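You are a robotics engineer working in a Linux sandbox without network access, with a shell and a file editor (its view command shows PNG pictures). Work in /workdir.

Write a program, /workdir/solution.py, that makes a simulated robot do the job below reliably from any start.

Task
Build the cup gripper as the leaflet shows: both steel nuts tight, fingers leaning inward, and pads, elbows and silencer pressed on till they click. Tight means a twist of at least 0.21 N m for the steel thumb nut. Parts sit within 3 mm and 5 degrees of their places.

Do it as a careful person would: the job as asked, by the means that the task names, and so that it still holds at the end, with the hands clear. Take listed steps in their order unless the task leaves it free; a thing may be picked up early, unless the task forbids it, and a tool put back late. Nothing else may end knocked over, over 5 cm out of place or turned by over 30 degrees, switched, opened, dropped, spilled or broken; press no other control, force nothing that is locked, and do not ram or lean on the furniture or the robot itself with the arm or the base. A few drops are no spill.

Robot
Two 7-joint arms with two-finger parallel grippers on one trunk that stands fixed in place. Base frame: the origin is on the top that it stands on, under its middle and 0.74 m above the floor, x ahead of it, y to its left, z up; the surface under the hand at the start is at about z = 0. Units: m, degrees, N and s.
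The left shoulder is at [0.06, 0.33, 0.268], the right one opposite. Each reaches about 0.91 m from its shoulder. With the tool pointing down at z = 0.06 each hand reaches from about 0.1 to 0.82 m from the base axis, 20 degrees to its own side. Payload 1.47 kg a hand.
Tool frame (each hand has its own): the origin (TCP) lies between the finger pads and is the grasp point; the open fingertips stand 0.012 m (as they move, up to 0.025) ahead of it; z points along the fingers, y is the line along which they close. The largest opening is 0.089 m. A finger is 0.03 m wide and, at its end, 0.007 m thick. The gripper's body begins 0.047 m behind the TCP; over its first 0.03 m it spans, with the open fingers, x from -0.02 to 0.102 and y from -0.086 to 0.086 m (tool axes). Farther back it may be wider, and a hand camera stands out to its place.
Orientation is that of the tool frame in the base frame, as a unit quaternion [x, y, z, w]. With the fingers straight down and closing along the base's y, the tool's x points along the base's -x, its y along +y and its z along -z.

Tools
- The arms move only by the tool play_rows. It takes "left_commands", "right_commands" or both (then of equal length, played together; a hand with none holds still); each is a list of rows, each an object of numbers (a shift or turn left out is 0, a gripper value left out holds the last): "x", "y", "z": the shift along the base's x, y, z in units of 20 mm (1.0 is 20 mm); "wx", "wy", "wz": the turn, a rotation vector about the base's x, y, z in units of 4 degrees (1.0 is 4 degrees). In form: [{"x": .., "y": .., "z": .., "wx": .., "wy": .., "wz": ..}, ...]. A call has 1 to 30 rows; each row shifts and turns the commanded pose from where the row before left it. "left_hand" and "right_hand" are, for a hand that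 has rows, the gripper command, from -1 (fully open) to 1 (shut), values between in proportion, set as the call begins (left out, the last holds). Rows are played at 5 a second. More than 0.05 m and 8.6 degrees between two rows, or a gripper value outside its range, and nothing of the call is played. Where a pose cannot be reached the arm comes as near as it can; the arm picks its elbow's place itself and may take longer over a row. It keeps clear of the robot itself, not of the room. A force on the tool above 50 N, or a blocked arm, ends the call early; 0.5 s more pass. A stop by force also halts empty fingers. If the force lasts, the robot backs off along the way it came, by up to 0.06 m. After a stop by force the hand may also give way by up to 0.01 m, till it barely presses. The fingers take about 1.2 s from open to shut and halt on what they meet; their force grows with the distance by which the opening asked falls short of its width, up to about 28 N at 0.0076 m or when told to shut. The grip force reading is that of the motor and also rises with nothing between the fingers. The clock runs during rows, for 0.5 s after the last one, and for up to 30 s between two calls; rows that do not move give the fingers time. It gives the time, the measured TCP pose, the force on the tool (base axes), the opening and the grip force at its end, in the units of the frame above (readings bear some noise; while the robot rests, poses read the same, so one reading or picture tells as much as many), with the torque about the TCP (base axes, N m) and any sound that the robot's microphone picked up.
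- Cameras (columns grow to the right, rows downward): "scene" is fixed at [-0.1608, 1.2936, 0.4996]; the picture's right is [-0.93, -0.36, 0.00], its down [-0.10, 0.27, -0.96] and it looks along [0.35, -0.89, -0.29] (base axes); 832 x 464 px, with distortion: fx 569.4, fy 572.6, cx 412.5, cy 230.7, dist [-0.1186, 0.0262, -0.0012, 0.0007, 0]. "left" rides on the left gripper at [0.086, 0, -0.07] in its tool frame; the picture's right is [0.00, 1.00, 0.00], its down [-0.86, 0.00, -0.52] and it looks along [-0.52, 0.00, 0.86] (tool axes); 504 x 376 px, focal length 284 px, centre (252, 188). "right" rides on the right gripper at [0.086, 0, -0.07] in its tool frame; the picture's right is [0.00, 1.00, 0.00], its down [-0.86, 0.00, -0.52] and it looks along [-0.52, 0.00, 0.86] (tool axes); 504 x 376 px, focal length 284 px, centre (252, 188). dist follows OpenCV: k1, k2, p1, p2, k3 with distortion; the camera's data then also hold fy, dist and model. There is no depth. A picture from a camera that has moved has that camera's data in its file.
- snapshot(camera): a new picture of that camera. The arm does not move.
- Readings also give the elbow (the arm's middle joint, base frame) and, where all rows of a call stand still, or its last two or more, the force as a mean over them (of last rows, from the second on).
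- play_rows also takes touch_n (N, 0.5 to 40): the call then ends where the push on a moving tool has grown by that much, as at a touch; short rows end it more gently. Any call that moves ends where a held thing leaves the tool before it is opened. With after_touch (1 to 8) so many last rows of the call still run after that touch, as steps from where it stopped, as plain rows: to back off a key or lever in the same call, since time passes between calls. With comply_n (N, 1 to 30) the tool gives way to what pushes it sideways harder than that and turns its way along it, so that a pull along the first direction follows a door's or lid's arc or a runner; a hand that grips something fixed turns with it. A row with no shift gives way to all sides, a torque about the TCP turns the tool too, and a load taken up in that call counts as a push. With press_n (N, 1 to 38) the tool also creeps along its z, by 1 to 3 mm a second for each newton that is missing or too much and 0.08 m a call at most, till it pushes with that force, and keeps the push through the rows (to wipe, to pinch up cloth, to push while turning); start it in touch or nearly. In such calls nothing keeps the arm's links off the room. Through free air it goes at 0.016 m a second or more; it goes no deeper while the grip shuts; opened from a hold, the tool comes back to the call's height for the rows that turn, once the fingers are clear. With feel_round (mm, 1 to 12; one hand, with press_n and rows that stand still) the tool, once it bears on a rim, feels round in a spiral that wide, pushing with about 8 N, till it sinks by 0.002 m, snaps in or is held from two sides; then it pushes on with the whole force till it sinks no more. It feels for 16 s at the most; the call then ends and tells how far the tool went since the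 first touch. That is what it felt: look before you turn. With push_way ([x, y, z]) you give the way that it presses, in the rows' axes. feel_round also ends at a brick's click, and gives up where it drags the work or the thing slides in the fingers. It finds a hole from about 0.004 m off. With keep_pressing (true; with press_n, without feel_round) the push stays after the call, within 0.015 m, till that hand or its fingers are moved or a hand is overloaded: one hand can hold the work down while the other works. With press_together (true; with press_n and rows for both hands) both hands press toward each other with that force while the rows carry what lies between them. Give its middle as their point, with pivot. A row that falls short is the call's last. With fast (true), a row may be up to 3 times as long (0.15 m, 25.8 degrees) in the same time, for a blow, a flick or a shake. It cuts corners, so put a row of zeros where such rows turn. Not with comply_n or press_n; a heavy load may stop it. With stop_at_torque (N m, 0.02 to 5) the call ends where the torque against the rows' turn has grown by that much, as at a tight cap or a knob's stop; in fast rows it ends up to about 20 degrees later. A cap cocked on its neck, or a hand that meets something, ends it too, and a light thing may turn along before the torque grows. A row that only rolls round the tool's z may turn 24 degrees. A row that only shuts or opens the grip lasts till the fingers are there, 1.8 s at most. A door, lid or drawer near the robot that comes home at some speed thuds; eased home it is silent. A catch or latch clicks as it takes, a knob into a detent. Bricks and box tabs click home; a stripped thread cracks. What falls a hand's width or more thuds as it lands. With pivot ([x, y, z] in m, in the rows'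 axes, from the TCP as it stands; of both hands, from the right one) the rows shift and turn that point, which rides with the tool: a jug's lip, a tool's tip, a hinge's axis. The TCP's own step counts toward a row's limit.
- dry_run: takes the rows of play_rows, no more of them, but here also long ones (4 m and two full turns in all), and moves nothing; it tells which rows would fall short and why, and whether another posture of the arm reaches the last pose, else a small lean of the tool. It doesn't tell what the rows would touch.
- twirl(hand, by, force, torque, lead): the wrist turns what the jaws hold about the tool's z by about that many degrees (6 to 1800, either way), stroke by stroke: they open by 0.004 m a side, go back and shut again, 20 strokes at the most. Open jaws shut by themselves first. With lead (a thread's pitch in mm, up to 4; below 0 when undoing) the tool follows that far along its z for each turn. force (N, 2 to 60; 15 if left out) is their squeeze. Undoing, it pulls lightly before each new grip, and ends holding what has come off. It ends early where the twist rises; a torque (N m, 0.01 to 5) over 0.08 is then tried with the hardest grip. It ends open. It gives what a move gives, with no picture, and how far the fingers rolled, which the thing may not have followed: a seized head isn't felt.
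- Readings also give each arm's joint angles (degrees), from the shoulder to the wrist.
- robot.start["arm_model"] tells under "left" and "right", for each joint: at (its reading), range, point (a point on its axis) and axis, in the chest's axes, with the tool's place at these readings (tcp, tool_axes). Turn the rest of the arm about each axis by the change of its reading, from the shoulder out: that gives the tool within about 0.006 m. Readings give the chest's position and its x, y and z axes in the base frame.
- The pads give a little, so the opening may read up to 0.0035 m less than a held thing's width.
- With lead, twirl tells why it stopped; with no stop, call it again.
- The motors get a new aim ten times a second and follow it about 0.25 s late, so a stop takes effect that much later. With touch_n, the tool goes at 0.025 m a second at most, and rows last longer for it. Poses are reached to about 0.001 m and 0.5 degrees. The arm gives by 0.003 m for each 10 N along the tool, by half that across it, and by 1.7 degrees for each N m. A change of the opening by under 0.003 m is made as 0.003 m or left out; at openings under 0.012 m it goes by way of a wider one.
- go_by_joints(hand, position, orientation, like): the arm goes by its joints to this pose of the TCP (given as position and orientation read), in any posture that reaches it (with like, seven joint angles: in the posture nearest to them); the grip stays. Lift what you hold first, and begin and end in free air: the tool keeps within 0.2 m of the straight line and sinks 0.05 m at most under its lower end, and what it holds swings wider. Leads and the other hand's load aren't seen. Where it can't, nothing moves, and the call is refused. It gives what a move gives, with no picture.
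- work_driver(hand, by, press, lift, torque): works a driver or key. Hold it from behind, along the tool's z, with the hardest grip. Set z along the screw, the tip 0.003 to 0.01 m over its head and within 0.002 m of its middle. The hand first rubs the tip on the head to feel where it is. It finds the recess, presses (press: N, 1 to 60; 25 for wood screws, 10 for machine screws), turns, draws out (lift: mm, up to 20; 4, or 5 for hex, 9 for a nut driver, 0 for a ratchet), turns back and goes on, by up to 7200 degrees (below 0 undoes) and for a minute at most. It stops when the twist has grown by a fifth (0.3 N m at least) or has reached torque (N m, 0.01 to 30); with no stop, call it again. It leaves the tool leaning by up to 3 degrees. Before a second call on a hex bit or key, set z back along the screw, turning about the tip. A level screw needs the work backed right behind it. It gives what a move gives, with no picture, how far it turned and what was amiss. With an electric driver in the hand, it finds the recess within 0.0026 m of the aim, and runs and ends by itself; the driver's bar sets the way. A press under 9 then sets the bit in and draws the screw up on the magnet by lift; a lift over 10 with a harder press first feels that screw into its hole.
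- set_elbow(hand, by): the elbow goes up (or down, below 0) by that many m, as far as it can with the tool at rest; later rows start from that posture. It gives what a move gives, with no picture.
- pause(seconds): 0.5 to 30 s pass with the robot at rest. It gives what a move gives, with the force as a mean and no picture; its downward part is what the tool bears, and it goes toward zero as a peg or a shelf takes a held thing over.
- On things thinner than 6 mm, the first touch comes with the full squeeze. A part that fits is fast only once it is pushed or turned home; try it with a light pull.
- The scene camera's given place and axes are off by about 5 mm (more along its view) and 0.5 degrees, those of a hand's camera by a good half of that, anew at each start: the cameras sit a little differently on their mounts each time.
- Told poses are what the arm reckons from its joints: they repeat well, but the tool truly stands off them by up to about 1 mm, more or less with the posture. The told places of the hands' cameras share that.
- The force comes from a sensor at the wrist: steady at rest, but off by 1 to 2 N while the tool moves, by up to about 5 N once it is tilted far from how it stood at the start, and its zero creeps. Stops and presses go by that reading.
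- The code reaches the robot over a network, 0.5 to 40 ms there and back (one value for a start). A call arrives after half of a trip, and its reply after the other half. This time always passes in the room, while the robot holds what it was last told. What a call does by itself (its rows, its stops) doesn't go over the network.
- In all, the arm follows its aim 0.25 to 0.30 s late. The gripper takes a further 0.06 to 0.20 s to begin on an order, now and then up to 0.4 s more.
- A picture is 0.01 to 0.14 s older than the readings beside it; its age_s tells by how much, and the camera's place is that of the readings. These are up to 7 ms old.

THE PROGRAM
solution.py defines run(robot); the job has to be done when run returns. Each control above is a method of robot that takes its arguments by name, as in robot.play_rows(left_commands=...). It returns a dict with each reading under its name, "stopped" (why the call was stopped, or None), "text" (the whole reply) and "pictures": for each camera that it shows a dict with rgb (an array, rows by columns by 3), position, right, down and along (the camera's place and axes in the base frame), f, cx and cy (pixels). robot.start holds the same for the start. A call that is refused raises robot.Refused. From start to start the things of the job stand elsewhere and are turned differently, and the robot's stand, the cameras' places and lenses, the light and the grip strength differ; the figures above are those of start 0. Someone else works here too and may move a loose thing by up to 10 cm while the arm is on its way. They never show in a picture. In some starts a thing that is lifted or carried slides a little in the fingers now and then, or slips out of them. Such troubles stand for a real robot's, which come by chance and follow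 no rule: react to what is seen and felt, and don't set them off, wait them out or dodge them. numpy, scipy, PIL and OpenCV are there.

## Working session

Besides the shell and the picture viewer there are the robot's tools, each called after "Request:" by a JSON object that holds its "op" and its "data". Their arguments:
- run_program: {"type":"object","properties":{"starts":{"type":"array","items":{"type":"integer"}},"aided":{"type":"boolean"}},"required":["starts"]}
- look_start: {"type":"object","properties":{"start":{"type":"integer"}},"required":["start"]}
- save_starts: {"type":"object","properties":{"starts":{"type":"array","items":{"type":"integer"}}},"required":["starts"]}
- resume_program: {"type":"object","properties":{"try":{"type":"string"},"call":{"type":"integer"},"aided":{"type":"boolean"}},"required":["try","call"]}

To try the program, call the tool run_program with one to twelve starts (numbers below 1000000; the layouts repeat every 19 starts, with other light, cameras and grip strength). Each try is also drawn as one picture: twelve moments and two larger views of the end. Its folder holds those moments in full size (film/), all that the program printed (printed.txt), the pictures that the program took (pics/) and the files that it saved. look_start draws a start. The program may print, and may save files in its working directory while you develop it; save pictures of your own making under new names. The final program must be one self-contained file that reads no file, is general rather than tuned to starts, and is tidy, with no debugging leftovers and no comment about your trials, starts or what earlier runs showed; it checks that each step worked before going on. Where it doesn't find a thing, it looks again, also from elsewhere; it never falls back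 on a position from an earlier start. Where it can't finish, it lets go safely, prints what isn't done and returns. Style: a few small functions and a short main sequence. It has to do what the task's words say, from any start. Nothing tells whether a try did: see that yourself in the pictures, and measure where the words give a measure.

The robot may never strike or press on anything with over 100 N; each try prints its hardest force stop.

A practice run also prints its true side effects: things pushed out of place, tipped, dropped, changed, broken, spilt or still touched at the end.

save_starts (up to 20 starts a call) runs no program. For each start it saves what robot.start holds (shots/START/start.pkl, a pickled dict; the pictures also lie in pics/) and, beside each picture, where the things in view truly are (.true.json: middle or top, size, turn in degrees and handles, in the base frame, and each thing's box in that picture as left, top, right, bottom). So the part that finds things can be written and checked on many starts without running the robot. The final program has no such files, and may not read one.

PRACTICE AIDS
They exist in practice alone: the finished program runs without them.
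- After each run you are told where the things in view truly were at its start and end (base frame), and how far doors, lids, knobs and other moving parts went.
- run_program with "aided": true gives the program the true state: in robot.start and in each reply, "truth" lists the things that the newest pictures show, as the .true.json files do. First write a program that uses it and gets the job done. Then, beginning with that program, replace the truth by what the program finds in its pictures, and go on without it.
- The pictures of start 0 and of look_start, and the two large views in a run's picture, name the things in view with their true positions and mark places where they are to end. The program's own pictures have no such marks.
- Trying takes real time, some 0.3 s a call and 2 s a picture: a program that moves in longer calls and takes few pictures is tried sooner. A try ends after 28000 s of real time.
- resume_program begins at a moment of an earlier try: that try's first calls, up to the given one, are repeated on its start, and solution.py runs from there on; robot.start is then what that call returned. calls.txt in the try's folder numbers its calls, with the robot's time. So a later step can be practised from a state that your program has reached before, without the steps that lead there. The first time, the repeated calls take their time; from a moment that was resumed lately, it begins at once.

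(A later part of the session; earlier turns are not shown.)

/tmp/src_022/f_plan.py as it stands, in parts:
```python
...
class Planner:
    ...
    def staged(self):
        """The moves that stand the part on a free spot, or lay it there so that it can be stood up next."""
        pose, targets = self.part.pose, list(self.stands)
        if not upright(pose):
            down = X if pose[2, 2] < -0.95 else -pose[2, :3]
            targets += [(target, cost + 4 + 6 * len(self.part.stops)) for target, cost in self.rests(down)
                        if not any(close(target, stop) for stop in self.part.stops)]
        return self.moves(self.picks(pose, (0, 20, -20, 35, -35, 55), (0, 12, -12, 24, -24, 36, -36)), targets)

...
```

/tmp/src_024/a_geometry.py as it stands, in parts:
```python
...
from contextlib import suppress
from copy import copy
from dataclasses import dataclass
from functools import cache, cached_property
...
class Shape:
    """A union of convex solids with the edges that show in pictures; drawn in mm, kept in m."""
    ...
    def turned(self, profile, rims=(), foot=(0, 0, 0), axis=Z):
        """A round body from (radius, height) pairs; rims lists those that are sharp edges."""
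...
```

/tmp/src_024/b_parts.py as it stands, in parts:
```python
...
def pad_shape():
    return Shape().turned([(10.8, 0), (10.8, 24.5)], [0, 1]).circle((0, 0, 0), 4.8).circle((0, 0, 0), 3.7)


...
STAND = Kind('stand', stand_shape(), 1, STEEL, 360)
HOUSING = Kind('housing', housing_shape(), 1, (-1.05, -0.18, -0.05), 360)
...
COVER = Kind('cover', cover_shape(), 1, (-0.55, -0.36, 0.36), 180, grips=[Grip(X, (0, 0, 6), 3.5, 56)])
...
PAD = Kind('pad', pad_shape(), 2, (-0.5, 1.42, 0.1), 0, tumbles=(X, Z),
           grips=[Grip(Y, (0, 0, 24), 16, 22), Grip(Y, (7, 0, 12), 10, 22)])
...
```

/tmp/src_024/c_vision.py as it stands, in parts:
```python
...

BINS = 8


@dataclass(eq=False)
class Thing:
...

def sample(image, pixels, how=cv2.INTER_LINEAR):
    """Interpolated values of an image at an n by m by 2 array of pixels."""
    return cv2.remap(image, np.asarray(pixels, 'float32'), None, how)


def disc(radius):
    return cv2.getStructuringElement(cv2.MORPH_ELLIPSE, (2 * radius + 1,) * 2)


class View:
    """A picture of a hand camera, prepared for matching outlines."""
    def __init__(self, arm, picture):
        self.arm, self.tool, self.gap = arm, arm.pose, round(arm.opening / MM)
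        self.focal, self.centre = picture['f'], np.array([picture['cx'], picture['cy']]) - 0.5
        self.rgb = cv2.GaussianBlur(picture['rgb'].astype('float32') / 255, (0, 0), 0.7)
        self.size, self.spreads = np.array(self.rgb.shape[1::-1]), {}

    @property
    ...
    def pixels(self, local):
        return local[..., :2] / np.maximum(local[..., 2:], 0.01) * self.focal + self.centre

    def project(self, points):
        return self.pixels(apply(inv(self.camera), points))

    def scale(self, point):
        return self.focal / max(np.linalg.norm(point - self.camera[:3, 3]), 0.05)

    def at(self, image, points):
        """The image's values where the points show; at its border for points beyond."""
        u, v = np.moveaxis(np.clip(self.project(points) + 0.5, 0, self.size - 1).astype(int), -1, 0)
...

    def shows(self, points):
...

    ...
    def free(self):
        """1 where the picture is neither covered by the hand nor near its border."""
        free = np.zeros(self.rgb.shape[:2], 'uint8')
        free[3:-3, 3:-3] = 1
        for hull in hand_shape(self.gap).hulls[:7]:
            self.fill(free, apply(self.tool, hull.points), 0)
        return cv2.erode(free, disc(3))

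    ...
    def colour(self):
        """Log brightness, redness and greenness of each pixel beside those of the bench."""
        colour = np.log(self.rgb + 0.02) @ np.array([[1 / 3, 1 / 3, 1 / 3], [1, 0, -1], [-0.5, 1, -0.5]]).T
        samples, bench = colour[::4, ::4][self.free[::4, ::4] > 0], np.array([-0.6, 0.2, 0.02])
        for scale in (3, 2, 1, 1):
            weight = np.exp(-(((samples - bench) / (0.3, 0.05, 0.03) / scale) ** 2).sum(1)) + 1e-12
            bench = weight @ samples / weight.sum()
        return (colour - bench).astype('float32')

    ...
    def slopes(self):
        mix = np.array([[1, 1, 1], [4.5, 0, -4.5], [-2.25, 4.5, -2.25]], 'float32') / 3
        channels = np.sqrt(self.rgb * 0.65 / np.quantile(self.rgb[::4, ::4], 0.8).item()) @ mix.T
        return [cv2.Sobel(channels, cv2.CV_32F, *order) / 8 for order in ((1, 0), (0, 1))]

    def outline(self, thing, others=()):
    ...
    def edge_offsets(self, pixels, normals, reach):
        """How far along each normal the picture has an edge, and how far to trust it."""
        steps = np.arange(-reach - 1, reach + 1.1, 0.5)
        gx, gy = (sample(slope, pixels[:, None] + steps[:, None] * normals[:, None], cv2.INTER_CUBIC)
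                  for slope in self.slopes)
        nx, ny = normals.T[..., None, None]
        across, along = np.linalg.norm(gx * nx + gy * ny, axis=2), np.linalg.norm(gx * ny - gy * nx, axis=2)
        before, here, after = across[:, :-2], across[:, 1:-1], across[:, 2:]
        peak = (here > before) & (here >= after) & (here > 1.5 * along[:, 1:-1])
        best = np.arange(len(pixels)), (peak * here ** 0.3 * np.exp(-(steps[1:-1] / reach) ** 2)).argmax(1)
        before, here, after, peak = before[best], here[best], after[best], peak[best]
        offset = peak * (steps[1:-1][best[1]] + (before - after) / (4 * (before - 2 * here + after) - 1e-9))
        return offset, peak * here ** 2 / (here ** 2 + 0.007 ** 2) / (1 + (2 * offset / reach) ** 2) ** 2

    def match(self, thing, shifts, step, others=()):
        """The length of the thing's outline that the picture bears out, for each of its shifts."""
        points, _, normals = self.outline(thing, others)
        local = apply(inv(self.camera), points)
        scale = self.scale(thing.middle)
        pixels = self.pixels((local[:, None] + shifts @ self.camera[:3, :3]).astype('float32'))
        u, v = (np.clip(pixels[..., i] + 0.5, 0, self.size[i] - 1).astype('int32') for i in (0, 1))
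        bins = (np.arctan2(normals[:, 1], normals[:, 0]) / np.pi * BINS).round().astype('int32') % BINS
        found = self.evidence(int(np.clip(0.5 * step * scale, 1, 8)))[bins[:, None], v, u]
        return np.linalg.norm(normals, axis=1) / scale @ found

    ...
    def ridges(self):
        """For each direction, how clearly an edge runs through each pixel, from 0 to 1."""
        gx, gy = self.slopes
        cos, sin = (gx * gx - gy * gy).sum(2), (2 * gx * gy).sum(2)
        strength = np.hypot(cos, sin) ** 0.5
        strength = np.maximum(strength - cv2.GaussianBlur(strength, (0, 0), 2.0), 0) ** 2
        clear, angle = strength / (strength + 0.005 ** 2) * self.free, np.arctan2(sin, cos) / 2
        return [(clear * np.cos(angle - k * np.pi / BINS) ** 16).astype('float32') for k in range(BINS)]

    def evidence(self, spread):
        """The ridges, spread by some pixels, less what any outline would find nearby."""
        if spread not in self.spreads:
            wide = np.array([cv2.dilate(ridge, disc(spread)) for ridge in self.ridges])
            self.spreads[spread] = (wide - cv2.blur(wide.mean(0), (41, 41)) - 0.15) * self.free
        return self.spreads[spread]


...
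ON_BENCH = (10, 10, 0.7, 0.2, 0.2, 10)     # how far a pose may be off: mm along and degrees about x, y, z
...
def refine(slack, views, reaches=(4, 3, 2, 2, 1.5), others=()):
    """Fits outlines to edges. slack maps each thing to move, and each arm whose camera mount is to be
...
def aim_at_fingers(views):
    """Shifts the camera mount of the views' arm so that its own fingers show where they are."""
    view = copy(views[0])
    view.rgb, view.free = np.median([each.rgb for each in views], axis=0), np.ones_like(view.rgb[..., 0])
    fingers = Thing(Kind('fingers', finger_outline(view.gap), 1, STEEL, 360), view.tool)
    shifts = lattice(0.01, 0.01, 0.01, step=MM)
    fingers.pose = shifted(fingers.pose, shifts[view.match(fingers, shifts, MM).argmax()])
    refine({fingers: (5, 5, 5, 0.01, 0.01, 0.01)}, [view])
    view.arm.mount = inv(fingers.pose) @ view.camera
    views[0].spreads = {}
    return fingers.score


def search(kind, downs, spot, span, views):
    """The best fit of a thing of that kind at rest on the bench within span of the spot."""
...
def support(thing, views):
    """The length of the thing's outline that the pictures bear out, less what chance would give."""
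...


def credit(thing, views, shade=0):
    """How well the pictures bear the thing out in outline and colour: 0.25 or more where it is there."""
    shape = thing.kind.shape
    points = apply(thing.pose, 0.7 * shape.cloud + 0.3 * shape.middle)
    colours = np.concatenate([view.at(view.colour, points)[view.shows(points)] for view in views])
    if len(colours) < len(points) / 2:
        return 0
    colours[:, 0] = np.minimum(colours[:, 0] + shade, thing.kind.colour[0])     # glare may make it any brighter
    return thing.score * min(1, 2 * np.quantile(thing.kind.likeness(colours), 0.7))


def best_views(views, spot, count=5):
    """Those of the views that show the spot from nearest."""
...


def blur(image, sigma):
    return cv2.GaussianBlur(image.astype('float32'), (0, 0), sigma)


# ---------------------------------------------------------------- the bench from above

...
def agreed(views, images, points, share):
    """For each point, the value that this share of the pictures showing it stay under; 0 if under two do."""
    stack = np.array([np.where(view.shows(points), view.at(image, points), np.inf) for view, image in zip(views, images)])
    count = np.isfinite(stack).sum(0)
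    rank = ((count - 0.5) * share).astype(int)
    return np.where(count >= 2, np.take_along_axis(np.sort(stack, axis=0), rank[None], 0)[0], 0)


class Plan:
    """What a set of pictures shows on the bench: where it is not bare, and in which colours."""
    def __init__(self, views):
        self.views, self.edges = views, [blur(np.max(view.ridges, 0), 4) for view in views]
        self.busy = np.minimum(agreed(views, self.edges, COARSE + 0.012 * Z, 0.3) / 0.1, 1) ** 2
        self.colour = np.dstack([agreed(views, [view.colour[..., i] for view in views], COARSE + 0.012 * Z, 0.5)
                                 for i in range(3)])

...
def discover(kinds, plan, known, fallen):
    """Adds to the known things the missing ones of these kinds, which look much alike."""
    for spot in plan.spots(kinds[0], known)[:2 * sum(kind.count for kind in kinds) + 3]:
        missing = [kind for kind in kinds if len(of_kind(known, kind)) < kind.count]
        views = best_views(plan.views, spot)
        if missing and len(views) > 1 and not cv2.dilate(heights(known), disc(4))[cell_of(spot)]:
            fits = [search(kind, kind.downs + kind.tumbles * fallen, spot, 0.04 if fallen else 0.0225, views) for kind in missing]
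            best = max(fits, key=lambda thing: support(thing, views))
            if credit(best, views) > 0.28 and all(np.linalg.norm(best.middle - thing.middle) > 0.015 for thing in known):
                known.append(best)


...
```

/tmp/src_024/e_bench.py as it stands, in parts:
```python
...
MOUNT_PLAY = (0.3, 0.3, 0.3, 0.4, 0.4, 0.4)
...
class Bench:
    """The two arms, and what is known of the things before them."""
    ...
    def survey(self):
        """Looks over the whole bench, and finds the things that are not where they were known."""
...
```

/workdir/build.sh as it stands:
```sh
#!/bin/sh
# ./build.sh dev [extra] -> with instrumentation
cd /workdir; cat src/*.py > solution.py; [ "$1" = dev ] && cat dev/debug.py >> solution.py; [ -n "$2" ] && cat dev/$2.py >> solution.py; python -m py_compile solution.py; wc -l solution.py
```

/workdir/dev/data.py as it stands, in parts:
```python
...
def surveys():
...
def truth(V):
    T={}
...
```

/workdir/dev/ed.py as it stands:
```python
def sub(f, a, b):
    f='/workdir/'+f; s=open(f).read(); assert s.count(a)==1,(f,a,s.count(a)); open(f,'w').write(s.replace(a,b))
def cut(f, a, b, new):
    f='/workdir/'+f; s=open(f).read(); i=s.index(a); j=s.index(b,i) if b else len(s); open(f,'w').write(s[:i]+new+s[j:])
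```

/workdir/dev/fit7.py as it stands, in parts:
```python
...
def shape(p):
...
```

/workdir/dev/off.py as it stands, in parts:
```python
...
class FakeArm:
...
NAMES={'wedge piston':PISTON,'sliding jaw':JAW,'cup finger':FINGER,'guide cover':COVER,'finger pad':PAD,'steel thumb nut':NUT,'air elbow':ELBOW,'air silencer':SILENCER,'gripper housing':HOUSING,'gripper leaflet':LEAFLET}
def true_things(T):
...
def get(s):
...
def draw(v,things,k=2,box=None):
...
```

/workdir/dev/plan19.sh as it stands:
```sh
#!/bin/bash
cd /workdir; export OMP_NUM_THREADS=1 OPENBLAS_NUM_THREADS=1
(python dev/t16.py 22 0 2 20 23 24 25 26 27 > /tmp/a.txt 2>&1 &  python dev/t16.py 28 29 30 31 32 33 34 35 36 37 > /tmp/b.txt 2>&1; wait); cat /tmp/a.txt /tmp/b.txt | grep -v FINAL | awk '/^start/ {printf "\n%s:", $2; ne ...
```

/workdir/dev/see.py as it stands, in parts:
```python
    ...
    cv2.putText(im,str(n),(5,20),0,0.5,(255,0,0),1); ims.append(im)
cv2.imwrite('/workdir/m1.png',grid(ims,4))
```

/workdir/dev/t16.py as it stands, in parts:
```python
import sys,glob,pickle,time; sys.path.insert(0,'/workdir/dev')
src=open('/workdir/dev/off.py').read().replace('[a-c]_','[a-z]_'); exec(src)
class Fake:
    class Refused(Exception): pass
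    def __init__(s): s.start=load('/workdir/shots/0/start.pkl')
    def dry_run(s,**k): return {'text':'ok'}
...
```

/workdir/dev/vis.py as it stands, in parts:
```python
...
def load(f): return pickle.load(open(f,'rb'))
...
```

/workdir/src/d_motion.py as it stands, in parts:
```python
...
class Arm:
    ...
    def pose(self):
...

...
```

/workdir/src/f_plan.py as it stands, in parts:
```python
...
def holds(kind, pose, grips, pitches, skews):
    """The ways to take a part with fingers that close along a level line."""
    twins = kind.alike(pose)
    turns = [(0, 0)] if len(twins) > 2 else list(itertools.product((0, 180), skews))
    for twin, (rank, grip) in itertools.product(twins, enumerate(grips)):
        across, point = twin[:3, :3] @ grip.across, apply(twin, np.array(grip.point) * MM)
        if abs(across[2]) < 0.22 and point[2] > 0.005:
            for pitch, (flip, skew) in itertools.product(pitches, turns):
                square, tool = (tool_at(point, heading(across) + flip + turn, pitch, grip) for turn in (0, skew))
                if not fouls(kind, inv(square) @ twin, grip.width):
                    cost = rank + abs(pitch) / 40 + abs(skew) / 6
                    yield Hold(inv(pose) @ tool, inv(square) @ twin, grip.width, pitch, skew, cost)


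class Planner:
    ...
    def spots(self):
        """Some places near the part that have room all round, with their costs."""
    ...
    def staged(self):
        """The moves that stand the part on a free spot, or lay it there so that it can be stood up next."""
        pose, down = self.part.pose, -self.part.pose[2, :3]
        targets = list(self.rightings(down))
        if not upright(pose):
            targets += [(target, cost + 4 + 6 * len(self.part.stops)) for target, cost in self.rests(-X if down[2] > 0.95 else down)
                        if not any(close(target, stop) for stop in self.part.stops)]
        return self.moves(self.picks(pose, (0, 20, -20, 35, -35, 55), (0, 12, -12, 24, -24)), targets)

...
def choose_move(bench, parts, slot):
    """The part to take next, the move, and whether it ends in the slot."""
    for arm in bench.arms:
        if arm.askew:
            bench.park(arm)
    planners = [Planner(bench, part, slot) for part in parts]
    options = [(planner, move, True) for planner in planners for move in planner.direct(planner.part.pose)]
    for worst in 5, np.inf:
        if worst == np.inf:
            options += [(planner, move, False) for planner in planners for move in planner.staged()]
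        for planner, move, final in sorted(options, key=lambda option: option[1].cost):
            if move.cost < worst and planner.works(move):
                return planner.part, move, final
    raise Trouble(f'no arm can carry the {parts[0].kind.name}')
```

```bash
cd /workdir && cat > /tmp/e2.py <<'EOF'
exec(open('/workdir/dev/ed.py').read())
sub('src/f_plan.py', "cost = rank + abs(pitch) / 40 + abs(skew) / 6\n", "cost = rank + abs(pitch) / 40 + abs(skew) / 6 + (skew / 26) ** 6\n")
sub('src/f_plan.py', "(0, 12, -12, 24, -24))", "(0, 12, -12, 24, -24, 36, -36))")
EOF
python /tmp/e2.py; time dev/plan19.sh
```

```text
22: nut U5.7 ; silencer U7.1 ; elbow U6.1 ; elbow L12.6 ; elbow U5.8 ;
0: silencer L9.9 ; silencer U5.0 ; elbow L12.3 ; elbow U5.8 ; elbow L13.4 ; elbow U5.8 ; finger U2.2 ;
2: nut U1.3 ; nut U2.8 ; silencer U7.2 ; elbow U8.2 ; elbow U10.5 ;
20: jaw U3.5 ; silencer U7.2 ; elbow L12.9 ; elbow U5.7 ; elbow L15.4 ; elbow U5.6 ; pad U7.0 ;
23: jaw U1.3 ; jaw U2.5 ; silencer U7.7 ; elbow L11.3 ; elbow U5.9 ; elbow L19.1 ; elbow U6.0 ;
24: silencer U7.5 ; elbow L11.7 ; elbow U5.4 ; elbow L12.3 ; elbow U5.6 ;
25: silencer U10.1 ; elbow L11.5 ; elbow U5.7 ; elbow L15.5 ; elbow U5.8 ;
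26: jaw U3.5 ; silencer L12.0 ; silencer U4.0 ; elbow U5.8 ; elbow L10.9 ; elbow U5.5 ;
27: nut U3.1 ; silencer L9.7 ; silencer U4.4 ; elbow U8.7 ; elbow L11.4 ; elbow U6.1 ;
28: silencer U7.1 ; elbow L11.3 ; elbow U5.6 ; elbow L15.1 ; elbow U5.6 ; finger U2.4 ;
29: silencer L30.3 ; silencer U4.4 ; elbow L12.0 ; elbow U5.9 ; elbow L13.2 ; elbow U5.8 ; finger U1.4 ; finger U4.7 ;
30: jaw U4.1 ; jaw U6.6 ; silencer U4.4 ; elbow U9.3 ; elbow L11.3 ; elbow U5.6 ; finger U3.5 ;
31: silencer U4.8 ; elbow U9.0 ; elbow L11.0 ; elbow U5.7 ;
32: jaw U5.1 ; silencer U4.2 ; elbow U7.1 ; elbow L24.2 ; elbow U6.1 ; finger U14.4 ;
33: silencer L10.9 ; silencer U4.1 ; elbow U6.5 ; elbow L10.9 ; elbow U5.5 ;
34: silencer L8.3 ; silencer U4.2 ; elbow U6.9 ; elbow U10.8 ;
35: piston U2.0 ; jaw U4.2 ; jaw U4.5 ; nut U1.2 ; silencer L22.3 ; silencer U4.1 ; elbow U9.1 ; elbow L11.9 ; elbow U6.1 ;
36: jaw U2.5 ; silencer L9.3 ; silencer U4.4 ; elbow L11.5 ; elbow U5.7 ; elbow L20.0 ; elbow U6.6 ; pad U9.1 ;
37: silencer L8.5 ; silencer U4.2 ; elbow L12.0 ; elbow U5.5 ; elbow U13.7 ;
real	2m55.368s
user	5m22.620s
sys	0m3.080s
```

```bash
cd /workdir && sed -i 's/for worst in 5, np.inf:/for worst in 7, np.inf:/' src/f_plan.py && cat > dev/t29.py <<'EOF'
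import sys,glob,pickle,time; sys.path.insert(0,'/workdir/dev')
src=open('/workdir/dev/off.py').read().replace('[a-c]_','[a-z]_'); exec(src)
class Fake:
    class Refused(Exception): pass
    def __init__(s): s.start=load('/workdir/shots/0/start.pkl')
Bench.park=lambda b,a:0
for s in list(surveys())[int(sys.argv[1])::2]:
    t0=time.time(); V=load(surveys()[s]); b=Bench(Fake()); b.arms=[FakeArm('left'),FakeArm('right')]; A={a.side:a for a in b.arms}; views=[]
    for v in V:
        a=A[v['side']]; a.pose=v['tool']; a.opening=v['opening']; views.append(View(a,v['pic']))
    b.look_round=lambda arm:[v for v in views if v.arm is arm]
    b.survey(); T=true_things(truth(V)); false=[]; cr=[]
    for f in b.things:
        m=[t for t in T if t.kind is f.kind and np.linalg.norm((t.middle-f.middle)[:2])<0.006]
        if m: T.remove(m[0]); cr.append((round(credit(f,best_views(views,f.middle)),2),f.kind.name))
        else: false.append((f.kind.name,f.middle))
    print(s,f'{time.time()-t0:.0f}s missed',[t.kind.name for t in T],'false',false,'lowest',[(float(a),n) for a,n in sorted(cr)[:2]],flush=True)
EOF
export OMP_NUM_THREADS=1 OPENBLAS_NUM_THREADS=1; (python dev/t29.py 0 > /tmp/a.txt 2>&1 & python dev/t29.py 1 > /tmp/b.txt 2>&1; wait); cat /tmp/a.txt /tmp/b.txt | cut -c1-200
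```

```text
Traceback (most recent call last):
  File "/workdir/dev/t29.py", line 15, in <module>
    if m: T.remove(m[0]); cr.append((round(credit(f,best_views(views,f.middle)),2),f.kind.name))
                                           ~~~~~~^^^^^^^^^^^^^^^^^^^^^^^^^^^^^^
  File "<string>", line 614, in credit
ValueError: need at least one array to concatenate
2 20s missed ['pad'] false [('leaflet', array([0.61, 0.39, 0.13]))] lowest [(0.0, 'leaflet'), (0.33, 'pad')]
22 22s missed [] false [] lowest [(0.33, 'finger'), (0.37, 'pad')]
Traceback (most recent call last):
  File "/workdir/dev/t29.py", line 15, in <module>
    if m: T.remove(m[0]); cr.append((round(credit(f,best_views(views,f.middle)),2),f.kind.name))
                                           ~~~~~~^^^^^^^^^^^^^^^^^^^^^^^^^^^^^^
  File "<string>", line 614, in credit
ValueError: need at least one array to concatenate
```

```bash
cd /workdir && sed -i "s/if m: T.remove(m\[0\]); cr.append/if f.kind is LEAFLET: T=[t for t in T if t.kind is not LEAFLET or np.linalg.norm((t.middle-f.middle)[:2])>0.02]\n        elif m: T.remove(m[0]); cr.append/" dev/t29.py; export OMP_NUM_THREADS=1 OPENBLAS_NUM_THREADS=1; (python dev/t29.py 0 > /tmp/a.txt 2>&1 & python dev/t29.py 1 > /tmp/b.txt 2>&1; wait); cat /tmp/a.txt /tmp/b.txt | cut -c1-200
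```

```text
0 26s missed [] false [] lowest [(0.36, 'pad'), (0.41, 'nut')]
20 22s missed [] false [] lowest [(0.46, 'nut'), (0.48, 'nut')]
23 22s missed [] false [] lowest [(0.38, 'finger'), (0.38, 'pad')]
25 21s missed [] false [] lowest [(0.46, 'nut'), (0.48, 'nut')]
27 24s missed [] false [] lowest [(0.46, 'pad'), (0.48, 'nut')]
29 23s missed [] false [] lowest [(0.37, 'nut'), (0.39, 'pad')]
31 23s missed [] false [] lowest [(0.52, 'silencer'), (0.54, 'finger')]
33 20s missed ['cover'] false [('cover', array([0.42, 0.07, 0.01]))] lowest [(0.35, 'pad'), (0.39, 'finger')]
35 21s missed [] false [] lowest [(0.35, 'pad'), (0.39, 'pad')]
37 24s missed [] false [] lowest [(0.47, 'nut'), (0.48, 'nut')]
2 18s missed ['pad'] false [] lowest [(0.33, 'pad'), (0.42, 'nut')]
22 21s missed [] false [] lowest [(0.33, 'finger'), (0.37, 'pad')]
24 19s missed [] false [] lowest [(0.4, 'pad'), (0.44, 'nut')]
26 25s missed ['leaflet'] false [] lowest [(0.42, 'nut'), (0.44, 'nut')]
28 20s missed [] false [] lowest [(0.46, 'nut'), (0.47, 'silencer')]
30 25s missed [] false [] lowest [(0.44, 'nut'), (0.44, 'nut')]
32 22s missed [] false [] lowest [(0.44, 'pad'), (0.46, 'finger')]
34 22s missed [] false [] lowest [(0.49, 'finger'), (0.51, 'nut')]
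36 23s missed [] false [] lowest [(0.45, 'finger'), (0.46, 'nut')]
```

```bash
cd /workdir && cat > dev/t30.py <<'EOF'
import sys,glob,pickle,time; sys.path.insert(0,'/workdir/dev')
src=open('/workdir/dev/off.py').read().replace('[a-c]_','[a-z]_'); exec(src)
s=int(sys.argv[1]); kind={k.name:k for k in NAMES.values()}[sys.argv[2]]
V,T=get(s); plan=Plan(V); known=[Thing(STAND,np.eye(4))]+[t for t in T if t.kind is HOUSING]
print('true',[t.middle*1000 for t in T if t.kind is kind]); spots=plan.spots(kind,known)[:5]; print(spots*1000)
tiles=[]
for spot in spots[:kind.count]:
    vs=best_views(V,spot); f=search(kind,kind.downs,spot,0.0225,vs); print(f.middle*1000,f.score,credit(f,vs),support(f,vs),len(vs))
    for v in vs[:3]:
        a=draw(v,[f],2); c=(v.project(f.middle)*2).astype(int); h=int(kind.shape.radius*v.scale(f.middle)*2*1.3)+20
        a=cv2.copyMakeBorder(a,600,600,600,600,0)[c[1]+600-h:c[1]+600+h,c[0]+600-h:c[0]+600+h]; tiles.append(cv2.resize(a,(400,400)))
for t in T:
    if t.kind is kind:
        vs=best_views(V,t.middle); refine({t:ON_BENCH},vs); print('truefit',t.middle*1000,t.score,credit(t,vs),support(t,vs),len(vs))
while len(tiles)%3: tiles.append(tiles[0]*0)
cv2.imwrite('/workdir/m1.png',np.vstack([np.hstack(tiles[i:i+3]) for i in range(0,len(tiles),3)]))
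EOF
python dev/t30.py 33 cover; python dev/t30.py 2 pad
```

```text
true [array([426.  ,  75.  ,   5.05])]
[[416.  48.  12.]]
[422.03  68.45   5.55] 0.49692737443297463 0.49692737443297463 1.9648353620812526 5
truefit [425.21  75.89   6.99] 0.610947516956021 0.610947516956021 3.4786947902678254 5
true [array([ 138.  , -671.  ,   12.25]), array([ 376.  , -626.  ,   12.25])]
[[ 376. -628.   12.]
 [ 136. -672.   12.]
 [ 316.  -28.   12.]]
[ 374.59 -626.11   12.28] 0.2986768662135718 0.2986768662135718 0.40237789209281505 5
[ 135.91 -669.52   12.23] 0.2845341061078106 0.2845341061078106 0.25369767219338435 3
truefit [ 136.69 -670.32   12.2 ] 0.28194477283312636 0.28194477283312636 0.26851398697311846 3
truefit [ 375.32 -626.55   12.26] 0.3418537368712486 0.3418537368712486 0.3918443366591937 5
```

View /workdir/m1.png

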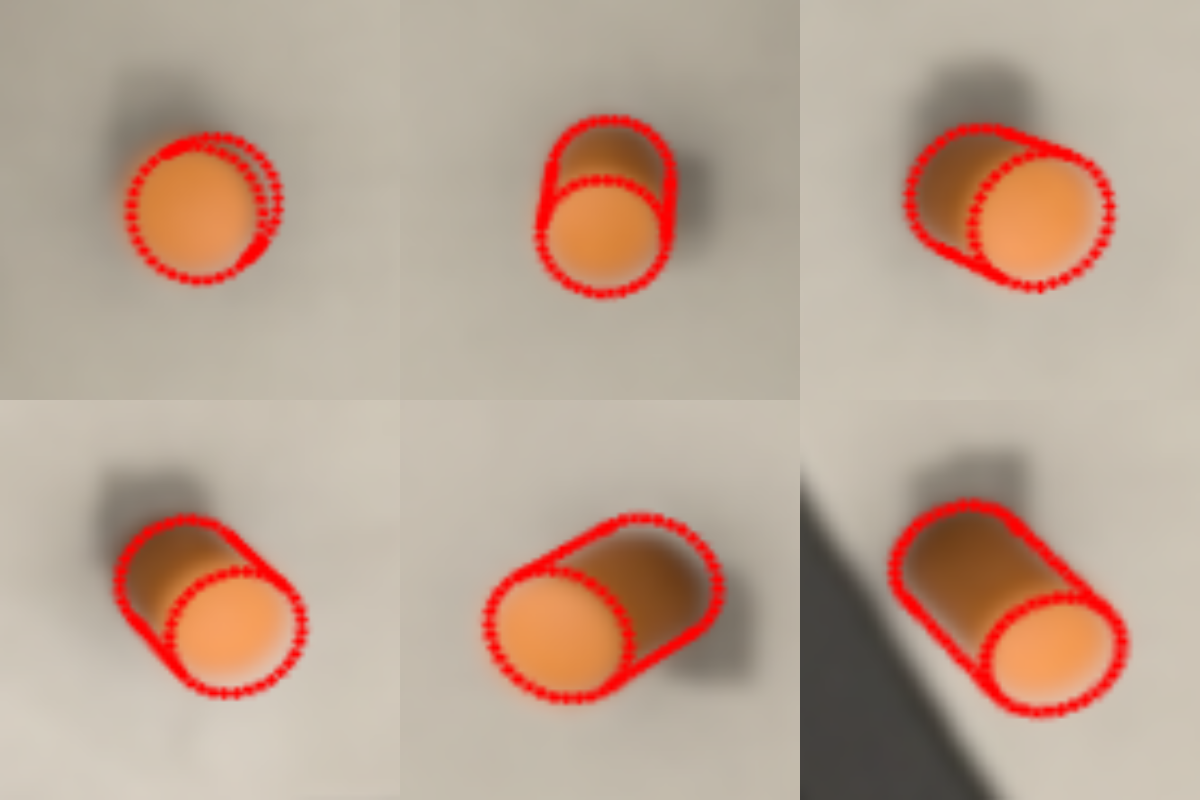

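```bash
cd /workdir && cat > dev/t31.py <<'EOF'
import sys,glob,pickle,time; sys.path.insert(0,'/workdir/dev')
src=open('/workdir/dev/off.py').read().replace('[a-c]_','[a-z]_'); exec(src)
D=[]
for s in (0,2,22,23,33,35,20,28):
    V,T=get(s); H=[t for t in T if t.kind in (HOUSING,COVER)]
    refine({**dict.fromkeys(H,ON_BENCH),V[0].arm:MOUNT_PLAY,V[9].arm:MOUNT_PLAY},V)
    D+=[(t.pose,best_views(V,t.middle)) for t in T if t.kind is PAD]
def ev(shape):
    k=copy(PAD); k.shape=shape; sc=[]; z=[]
    for p,vs in D:
        t=Thing(k,p); refine({t:ON_BENCH},vs); sc.append(t.score); z.append(t.pose[2,3]*1000)
    return f'mean {np.mean(sc):.3f} min {np.min(sc):.3f} z {np.mean(z):.2f}'
for r,h in ((10.8,24.5),(10.4,24.5),(10.0,24.5),(10.4,23.5),(10.8,23.5)):
    print(r,h,ev(Shape().turned([(r,0),(r,h)],[0,1])))
for r,b,h in ((10.8,1,24.5),(10.8,2,24.5),(10.5,1,24.5),(10.5,2,25),(10.8,2,25.5)):
    print('bevel',r,b,h,ev(Shape().turned([(r-b/2,0.3),(r,b),(r,h-b),(r-b,h)],[0,3])))
EOF
python dev/t31.py
```

```text
10.8 24.5 mean 0.412 min 0.307 z -0.24
10.4 24.5 mean 0.531 min 0.423 z -0.24
10.0 24.5 mean 0.572 min 0.524 z -0.10
10.4 23.5 mean 0.580 min 0.461 z -0.03
10.8 23.5 mean 0.453 min 0.334 z -0.12
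bevel 10.8 1 24.5 mean 0.479 min 0.407 z -0.02
bevel 10.8 2 24.5 mean 0.375 min 0.254 z 0.16
bevel 10.5 1 24.5 mean 0.497 min 0.437 z 0.09
bevel 10.5 2 25 mean 0.380 min 0.268 z 0.15
bevel 10.8 2 25.5 mean 0.390 min 0.291 z 0.10
```

```bash
cd /workdir && grep -h -A2 "^.*move pad" runs/022*/log.txt | grep picked | awk '{print $(NF-8), $(NF-9), $6, $7}' | head -3; python - <<'EOF'
s=open('/workdir/dev/t31.py').read()
s=s[:s.index('for r,h in')]+"""for r,h in ((10.1,24),(9.8,24),(10.1,23.5),(10.1,23)):
    print(r,h,ev(Shape().turned([(r,0),(r,h)],[0,1])))
for r,b,h in ((10.2,0.5,24),(10.4,0.7,24),(10.3,0.5,23.6)):
    print('bevel',r,b,h,ev(Shape().turned([(r-b/2,0.2),(r,b),(r,h-b),(r-b,h)],[0,3])))
"""
open('/tmp/t31b.py','w').write(s)
EOF
python /tmp/t31b.py; python - <<'EOF'
import json,glob
f=sorted(glob.glob('/workdir/shots/0/pics/*.true.json'))
for x in f:
    for t in json.load(open(x)) if isinstance(json.load(open(x)),list) else json.load(open(x)).get('things',[]):
        if 'pad' in t['name']: print(t); break
EOF
```

```text
[ 19.6 19.6 [
[ 19.6 19.6 [
[ 19.6 19.6 [
10.1 24 mean 0.593 min 0.537 z -0.04
9.8 24 mean 0.570 min 0.500 z 0.07
10.1 23.5 mean 0.608 min 0.555 z 0.07
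10.1 23 mean 0.617 min 0.559 z 0.18
bevel 10.2 0.5 24 mean 0.563 min 0.517 z 0.11
bevel 10.4 0.7 24 mean 0.537 min 0.477 z 0.11
bevel 10.3 0.5 23.6 mean 0.568 min 0.521 z 0.15
{'name': 'finger pad', 'centre': [0.45, -0.155, 0.013], 'size': [0.022, 0.022, 0.026], 'yaw': -9.0, 'tilt': 0, 'foot_top_z': [0.0, 0.026]}
{'name': 'finger pad', 'centre': [0.45, -0.155, 0.013], 'size': [0.022, 0.022, 0.026], 'yaw': -9.0, 'tilt': 0, 'foot_top_z': [0.0, 0.026], 'box': [121, 35, 149, 59]}
{'name': 'finger pad', 'centre': [0.45, -0.155, 0.013], 'size': [0.022, 0.022, 0.026], 'yaw': -9.0, 'tilt': 0, 'foot_top_z': [0.0, 0.026], 'box': [397, 224, 403, 234]}
```

```bash
cd /workdir && cat > /tmp/e3.py <<'EOF'
exec(open('/workdir/dev/ed.py').read())
sub('src/b_parts.py', "[(10.8, 0), (10.8, 24.5)]", "[(10.2, 0), (10.2, 24)]")
sub('src/c_vision.py', """            fits = [search(kind, kind.downs + kind.tumbles * fallen, spot, 0.04 if fallen else 0.0225, views) for kind in missing]
""", """            span = max(0.04 if fallen else 0.0225, 0.4 * kinds[0].shape.radius)
            fits = [search(kind, kind.downs + kind.tumbles * fallen, spot, span, views) for kind in missing]
""")
EOF
python /tmp/e3.py; export OMP_NUM_THREADS=1 OPENBLAS_NUM_THREADS=1; (python dev/t29.py 0 > /tmp/a.txt 2>&1 & python dev/t29.py 1 > /tmp/b.txt 2>&1; wait); cat /tmp/a.txt /tmp/b.txt | cut -c1-200; ./build.sh dev
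```

```text
0 28s missed [] false [] lowest [(0.41, 'nut'), (0.44, 'piston')]
20 27s missed [] false [] lowest [(0.46, 'nut'), (0.48, 'nut')]
23 26s missed [] false [] lowest [(0.38, 'finger'), (0.41, 'nut')]
25 23s missed [] false [] lowest [(0.46, 'nut'), (0.48, 'nut')]
27 29s missed [] false [] lowest [(0.48, 'nut'), (0.49, 'finger')]
29 28s missed [] false [] lowest [(0.37, 'nut'), (0.4, 'finger')]
31 28s missed [] false [] lowest [(0.52, 'silencer'), (0.54, 'finger')]
33 25s missed [] false [] lowest [(0.38, 'finger'), (0.39, 'nut')]
35 26s missed [] false [] lowest [(0.44, 'elbow'), (0.44, 'nut')]
37 28s missed [] false [] lowest [(0.47, 'nut'), (0.49, 'nut')]
2 21s missed [] false [] lowest [(0.42, 'nut'), (0.43, 'finger')]
22 25s missed [] false [] lowest [(0.33, 'finger'), (0.37, 'piston')]
24 25s missed [] false [] lowest [(0.44, 'nut'), (0.46, 'nut')]
26 28s missed ['leaflet'] false [] lowest [(0.42, 'nut'), (0.44, 'nut')]
28 24s missed [] false [] lowest [(0.46, 'nut'), (0.47, 'silencer')]
30 30s missed [] false [] lowest [(0.44, 'nut'), (0.44, 'nut')]
32 27s missed [] false [] lowest [(0.46, 'finger'), (0.46, 'nut')]
34 26s missed [] false [] lowest [(0.49, 'finger'), (0.51, 'nut')]
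36 30s missed [] false [] lowest [(0.45, 'finger'), (0.46, 'nut')]
1561 solution.py
```

Request:
{"op": "run_program", "data": {"starts": [38,39,40,41,42,43,44,45]}}

```text
start 38: the program ran to its end; ended at 1593 s after 717 calls; force stops 0; side effects: none; picture: runs/025_start38/film.png
truly, at the start (base frame, m): wedge piston middle [0.397, 0.438, 0.024], turned -155.0 degrees; sliding jaw middle [0.162, 0.008, 0.021], turned 101.0 degrees; cup finger middle [0.395, -0.035, 0.038], turned 47.0 degrees; sliding jaw middle [0.445, -0.237, 0.021], turned 122.0 degrees; cup finger middle [0.15, 0.24, 0.038], turned 120.0 degrees; guide cover middle [0.391, 0.18, 0.006], turned 91.0 degrees; finger pad middle [0.45, -0.155, 0.013], turned -9.0 degrees; finger pad middle [0.07, -0.155, 0.013], turned 40.0 degrees; steel thumb nut middle [0.286, -0.097, 0.011], turned 131.0 degrees; air elbow middle [0.194, 0.233, 0.007], turned 171.0 degrees; steel thumb nut middle [0.354, -0.102, 0.011], turned -20.0 degrees; air elbow middle [0.483, 0.407, 0.007], turned -142.0 degrees; air silencer middle [0.308, 0.433, 0.01], turned -114.0 degrees; gripper leaflet middle [0.592, 0.116, 0.133], turned -89.0 degrees; gripper housing middle [0.288, 0.185, 0.032], turned -90.0 degrees; cavity half middle [0.342, 0.587, 0.044], turned -90.0 degrees
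truly, at the end (base frame, m): wedge piston middle [0.306, 0.185, 0.03], turned 116.0 degrees; sliding jaw middle [0.305, 0.226, 0.045], turned 91.0 degrees; cup finger middle [0.306, 0.142, 0.092], turned -89.0 degrees; sliding jaw middle [0.306, 0.145, 0.045], turned -90.0 degrees; cup finger middle [0.305, 0.228, 0.092], turned 92.0 degrees; guide cover middle [0.305, 0.185, 0.042], turned 90.0 degrees; finger pad middle [0.306, 0.15, 0.125], turned 66.0 degrees; finger pad middle [0.306, 0.22, 0.125], turned 12.0 degrees; steel thumb nut middle [0.305, 0.286, 0.058], turned -38.0 degrees; air elbow middle [0.251, 0.233, 0.03], turned -90.0 degrees; steel thumb nut middle [0.306, 0.086, 0.058], turned -27.0 degrees; air elbow middle [0.252, 0.137, 0.03], turned -90.0 degrees; air silencer middle [0.256, 0.185, 0.034], turned -35.0 degrees; cavity half middle [0.342, 0.587, 0.044], turned -90.0 degrees; cavity half middle [0.342, 0.662, 0.044], turned 90.0 degrees; cavity half middle [0.437, 0.587, 0.044], turned -90.0 degrees
right elbow: the elbow is not where it was
The gripper is built.

start 39: the simulator could not run this start; take another

start 40: the simulator could not run this start; take another

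start 41: the simulator could not run this start; take another

start 42: the simulator could not run this start; take another

start 43: the simulator could not run this start; take another

start 44: the program ran to its end; ended at 1288 s after 562 calls; force stops 0; side effects: none; picture: runs/025_start44/film.png
truly, at the start (base frame, m): wedge piston middle [0.244, 0.386, 0.024], turned 170.0 degrees; sliding jaw middle [0.177, -0.116, 0.021], turned -91.0 degrees; cup finger middle [0.123, -0.032, 0.038], turned 176.0 degrees; sliding jaw middle [0.234, -0.236, 0.021], turned 4.0 degrees; cup finger middle [0.081, -0.105, 0.038], turned -142.0 degrees; guide cover middle [0.371, 0.082, 0.006], turned 76.0 degrees; finger pad middle [0.426, -0.064, 0.013], turned -24.0 degrees; finger pad middle [0.369, -0.221, 0.013], turned -57.0 degrees; steel thumb nut middle [0.354, -0.118, 0.011], turned -79.0 degrees; air elbow middle [0.296, 0.269, 0.007], turned 151.0 degrees; steel thumb nut middle [0.249, -0.122, 0.011], turned -113.0 degrees; air elbow middle [0.229, 0.23, 0.007], turned -107.0 degrees; air silencer middle [0.091, 0.181, 0.01], turned -85.0 degrees; gripper leaflet middle [0.57, 0.124, 0.133], turned -87.0 degrees; cavity half middle [0.387, 0.486, 0.044], turned -90.0 degrees; cavity half middle [0.292, 0.486, 0.044], turned -90.0 degrees
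truly, at the end (base frame, m): wedge piston middle [0.258, 0.085, 0.03], turned -174.0 degrees; sliding jaw middle [0.258, 0.045, 0.045], turned -90.0 degrees; cup finger middle [0.258, 0.128, 0.092], turned 90.0 degrees; sliding jaw middle [0.258, 0.125, 0.045], turned 90.0 degrees; cup finger middle [0.257, 0.042, 0.092], turned -89.0 degrees; guide cover middle [0.257, 0.085, 0.042], turned 90.0 degrees; finger pad middle [0.257, 0.05, 0.125], turned -22.0 degrees; finger pad middle [0.258, 0.12, 0.125], turned 3.0 degrees; steel thumb nut middle [0.257, 0.185, 0.058], turned -72.0 degrees; air elbow middle [0.203, 0.037, 0.03], turned -90.0 degrees; steel thumb nut middle [0.258, -0.015, 0.058], turned -134.0 degrees; air elbow middle [0.203, 0.133, 0.03], turned -89.0 degrees; air silencer middle [0.207, 0.085, 0.034], turned -90.0 degrees; cavity half middle [0.292, 0.562, 0.044], turned 90.0 degrees; guide bush middle [0.357, 0.675, 0.05], turned -90.0 degrees; core pin middle [0.357, 0.725, 0.072], turned -90.0 degrees
The gripper is built.

start 45: the simulator could not run this start; take another
```

```bash
cd /workdir; ls -d runs/025*; for s in 39 40 41 42 43 45; do echo "== $s"; ls runs/025_start$s 2>/dev/null | wc -l; tail -n 2 runs/025_start$s/log.txt 2>/dev/null | cut -c1-200; done; ls runs/022_start2 | head; free -m; df -h /workdir /tmp | cat; du -sh runs; du -sh runs/025*
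```

```text
runs/025_start38
runs/025_start39
runs/025_start40
runs/025_start41
runs/025_start42
runs/025_start43
runs/025_start44
runs/025_start45
== 39
22
[   0.0 c0] ===== piston
== 40
22
[   0.0 c0] ===== piston
== 41
22
[   0.0 c0] ===== piston
[  98.9 c50] survey hous(238,35 0.71) cove(384,20 0.86) leaf(564,-131 0.87) pist(275,233 0.51) pad(157,-40 0.56) pad(164,-118 0.59) elbo(163,226 0.53) elbo(155,112 0.55) nut(398,-174 0.46) jaw(152,-22
== 42
22
[   0.0 c0] ===== piston
== 43
22
[   0.0 c0] ===== piston
== 45
22
[   0.0 c0] ===== piston
log.txt
pics
printed.txt
solution.py
v001.pkl
v002.pkl
v003.pkl
v004.pkl
v005.pkl
v006.pkl
               total        used        free      shared  buff/cache   available
Mem:            3984         339        3494          13         379        3645
Swap:              0           0           0
Filesystem      Size  Used Avail Use% Mounted on
/dev/vda        252G  5.1G   77G   7% /
/dev/vda        252G  5.1G   77G   7% /
3.6G	runs
79M	runs/025_start38
17M	runs/025_start39
17M	runs/025_start40
16M	runs/025_start41
16M	runs/025_start42
16M	runs/025_start43
60M	runs/025_start44
16M	runs/025_start45
```

```bash
cd /workdir && (dmesg 2>/dev/null | grep -i -E "killed process|out of memory" | tail -8 | cut -c1-170); cat > /tmp/mem.py <<'EOF'
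import resource,sys
sys.argv=['x','0']
s=open('/workdir/dev/t29.py').read().replace("list(surveys())[int(sys.argv[1])::2]","[0]")
rss=lambda: resource.getrusage(resource.RUSAGE_SELF).ru_maxrss//1024
s=s.replace("for s in [0]","print('before',rss())\nfor s in [0]").replace("b.survey();","b.survey(); print('peak',rss(),[sorted(getattr(v,'spreads',[])) for v in views]);")
exec(s)
EOF
OMP_NUM_THREADS=1 python /tmp/mem.py
```

```text
before 116
peak 694 [[1, 3], [1, 2, 4], [1, 3], [1, 2, 4], [1, 2], [1, 2], [1, 2, 3], [1, 3], [1, 2, 3], [1, 3], [1, 2, 4], [1, 3], [1, 2, 4], [1, 2], [1, 2], [1, 2, 3], [1, 3], [1, 2, 3]]
0 27s missed [] false [] lowest [(0.41, 'nut'), (0.44, 'piston')]
```

```bash
cd /workdir && cat > /tmp/e4.py <<'EOF'
exec(open('/workdir/dev/ed.py').read())
f='src/c_vision.py'
sub(f, "BINS = 8\n", "BINS = 8\nFINE = 16384               # slopes are kept as whole numbers of 1 / FINE, and ridges as hundredths, to save memory\n")
sub(f, '''def sample(image, pixels, how=cv2.INTER_LINEAR):
    """Interpolated values of an image at an n by m by 2 array of pixels."""
    return cv2.remap(image, np.asarray(pixels, 'float32'), None, how)


''', '')
sub(f, '''        self.rgb = cv2.GaussianBlur(picture['rgb'].astype('float32') / 255, (0, 0), 0.7)
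        self.size, self.spreads = np.array(self.rgb.shape[1::-1]), {}
''', '''        self.picture, self.size, self.spreads = picture, np.array(picture['rgb'].shape[1::-1]), {}

    @property
    def rgb(self):
        return blur(self.picture['rgb'], 0.7) / 255
''')
sub(f, "free = np.zeros(self.rgb.shape[:2], 'uint8')", "free = np.zeros(self.size[::-1], 'uint8')")
sub(f, "return (colour - bench).astype('float32')", "return (colour - bench).astype('float16')")
sub(f, '''        channels = np.sqrt(self.rgb * 0.65 / np.quantile(self.rgb[::4, ::4], 0.8).item()) @ mix.T
        return [cv2.Sobel(channels, cv2.CV_32F, *order) / 8 for order in ((1, 0), (0, 1))]
''', '''        rgb = self.rgb
        channels = np.sqrt(rgb * 0.65 / np.quantile(rgb[::4, ::4], 0.8).item()) @ mix.T
        return [cv2.Sobel(channels, cv2.CV_32F, *order, scale=FINE / 8).round().astype('int16') for order in ((1, 0), (0, 1))]
''')
sub(f, '''        gx, gy = (sample(slope, pixels[:, None] + steps[:, None] * normals[:, None], cv2.INTER_CUBIC)
                  for slope in self.slopes)
''', '''        probes = np.float32(pixels[:, None] + steps[:, None] * normals[:, None])
        gx, gy = (cv2.remap(slope, probes, None, cv2.INTER_CUBIC) / FINE for slope in self.slopes)
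''')
sub(f, "return np.linalg.norm(normals, axis=1) / scale @ found", "return np.linalg.norm(normals, axis=1) / (100 * scale) @ found")
sub(f, '''from 0 to 1."""
        gx, gy = self.slopes
''', '''from 0 to 100."""
        gx, gy = np.float32(self.slopes) / FINE
''')
sub(f, "return [(clear * np.cos(angle - k * np.pi / BINS) ** 16).astype('float32') for k in range(BINS)]", "return [np.uint8(100 * clear * np.cos(angle - k * np.pi / BINS) ** 16 + 0.5) for k in range(BINS)]")
sub(f, "self.spreads[spread] = (wide - cv2.blur(wide.mean(0), (41, 41)) - 0.15) * self.free", "chance = np.uint8(cv2.blur(wide.mean(0), (41, 41)) + 15.5)\n            self.spreads[spread] = np.int8(wide * self.free) - np.int8(chance * self.free)")
sub(f, '''def blur(image, sigma):
    return cv2.GaussianBlur(image.astype('float32'), (0, 0), sigma)


''', '')
sub(f, '''def disc(radius):''', '''def blur(image, sigma):
    return cv2.GaussianBlur(image.astype('float32'), (0, 0), sigma)


def disc(radius):''')
sub(f, "strength - cv2.GaussianBlur(strength, (0, 0), 2.0)", "strength - blur(strength, 2)")
sub(f, '''    view = copy(views[0])
    view.rgb, view.free = np.median([each.rgb for each in views], axis=0), np.ones_like(view.rgb[..., 0])
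''', '''    view = View(views[0].arm, dict(views[0].picture, rgb=np.median([each.picture['rgb'] for each in views], axis=0)))
    view.free = np.ones_like(view.free)
''')
sub(f, '''    views[0].spreads = {}
    return fingers.score
''', '')
sub(f, "[blur(np.max(view.ridges, 0), 4) for view in views]", "[np.float16(blur(np.max(view.ridges, 0), 4) / 100) for view in views]")
sub(f, "colours = np.concatenate([view.at(view.colour, points)[view.shows(points)] for view in views])", "colours = np.concatenate([view.at(view.colour, points)[view.shows(points)] for view in views], dtype=float)")
sub(f, '''    stack = np.array([np.where(view.shows(points), view.at(image, points), np.inf) for view, image in zip(views, images)])
''', '''    stack = np.float32([np.where(view.shows(points), view.at(image, points), np.inf) for view, image in zip(views, images)])
''')
sub('src/a_geometry.py', "from copy import copy\n", "")
EOF
python /tmp/e4.py; sed -i '1s/^/from copy import copy\n/' dev/off.py; grep -n "copy(\|sample(" src/*.py; OMP_NUM_THREADS=1 python /tmp/mem.py
```

```text
before 116
peak 316 [[1, 3], [1, 2, 4], [1, 3], [1, 2, 4], [1, 2], [1, 2], [1, 2, 3], [1, 3], [1, 2, 3], [1, 3], [1, 2, 4], [1, 3], [1, 2, 4], [1, 2], [1, 2], [1, 2, 3], [1, 3], [1, 2, 3]]
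0 28s missed [] false [] lowest [(0.41, 'nut'), (0.44, 'piston')]
```

```bash
cd /workdir && export OMP_NUM_THREADS=1 OPENBLAS_NUM_THREADS=1; (python dev/t29.py 0 > /tmp/a.txt 2>&1 & python dev/t29.py 1 > /tmp/b.txt 2>&1; wait); cat /tmp/a.txt /tmp/b.txt | cut -c1-200 | awk '{printf "%s %s %s %s %s | ", $1,$4,$6,$8,$9}'; echo; grep -B4 -A6 TROUBLE runs/025_start38/log.txt | cut -c1-330; rm -rf runs/00* runs/01[0-7]* runs/025_start39 runs/025_start4[01235] --dry-run 2>/dev/null; grep -n "runs/" dev/data.py
```

```text
0 [] [] [(0.41, 'nut'), | 20 [] [] [(0.46, 'nut'), | 23 [] [] [(0.38, 'finger'), | 25 [] [] [(0.46, 'nut'), | 27 [] [] [(0.48, 'nut'), | 29 [] [] [(0.37, 'nut'), | 31 [] [] [(0.52, 'silencer'), | 33 [] [] [(0.38, 'finger'), | 35 [] [] [(0.43, 'elbow'), | 37 [] [] [(0.47, 'nut'), | 2 [] [] [(0.42, 'nut'), | 22 [] [] [(0.32, 'finger'), | 24 [] [] [(0.44, 'nut'), | 26 ['leaflet'] [] [(0.42, 'nut'), | 28 [] [] [(0.46, 'nut'), | 30 [] [] [(0.44, 'nut'), | 32 [] [] [(0.46, 'finger'), | 34 [] [] [(0.48, 'finger'), | 36 [] [] [(0.45, 'finger'), | 
[ 851.1 c311]   done True silencer 0.66 [ 0.4  0.1 -0.4] 
[ 851.1 c311] ===== right elbow
[ 851.1 c313] move elbow [482.7 406.5   7.3] left stage [405.5 309.2   7.8] up=False w25 pitch 20 skew 0 cost 12.2 pick [425.4  11.   30.  124.2  16.5  11.3] place [355.7  -6.6  29.8 -72.6 -19.1  -6. ] 4s 2 dry
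[ 866.4 c318]   v48 confirm elbow False 0.08 [ 2.7 29.7 -8.1] [-14.5 100.2  80.8]
[ 866.4 c318] TROUBLE in pick_up the elbow is not where it was
[ 965.7 c366]   v66 housing 0.57 [-0.5 -0.2 -1.1] [-0.   0.5  0.1] z -0.3
[ 965.7 c366] survey hous(286,185 0.57) leaf(592,115 0.89) pad(449,-155 0.69) pad(69,-156 0.72) elbo(193,233 0.59) fing(149,240 0.56) fing(395,-36 0.58) elbo(386,407 0.54)
[ 965.7 c368] move elbow [385.7 406.8   7.1] left stage [379.5 417.2   7.8] up=False w25 pitch 0 skew 0 cost 11.3 pick [330.3  13.8  26.4 142.3   0.    0. ] place [334.1  11.9  26.3 -91.1   0.    0. ] 4s 2 dry
[1004.8 c372]   v67 confirm elbow True 0.58 [ 0.5  0.6 -0.1] [ 0.   0.  -0.3]
[1014.8 c379]   picked True opening 23.9 [-22  -9   9 157   3  32 140] elbow
[1032.6 c388]     play_rows {'touch_n': 2} pos [387.1 398.1  26.2] F [-0.5, 0.3, 0.0] open 0.0239 | stopped in row 2 (left hand): the force on the tool changed by as much as was asked; the commanded pose now lies on the row's line, as far along as the tool got
3:    return {int(f.split('start')[1].split('/')[0]):f for f in sorted(glob.glob('/workdir/runs/0[01]*/survey.pkl'))}
```

```bash
cd /workdir && ./build.sh dev
```

```text
1559 solution.py
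```

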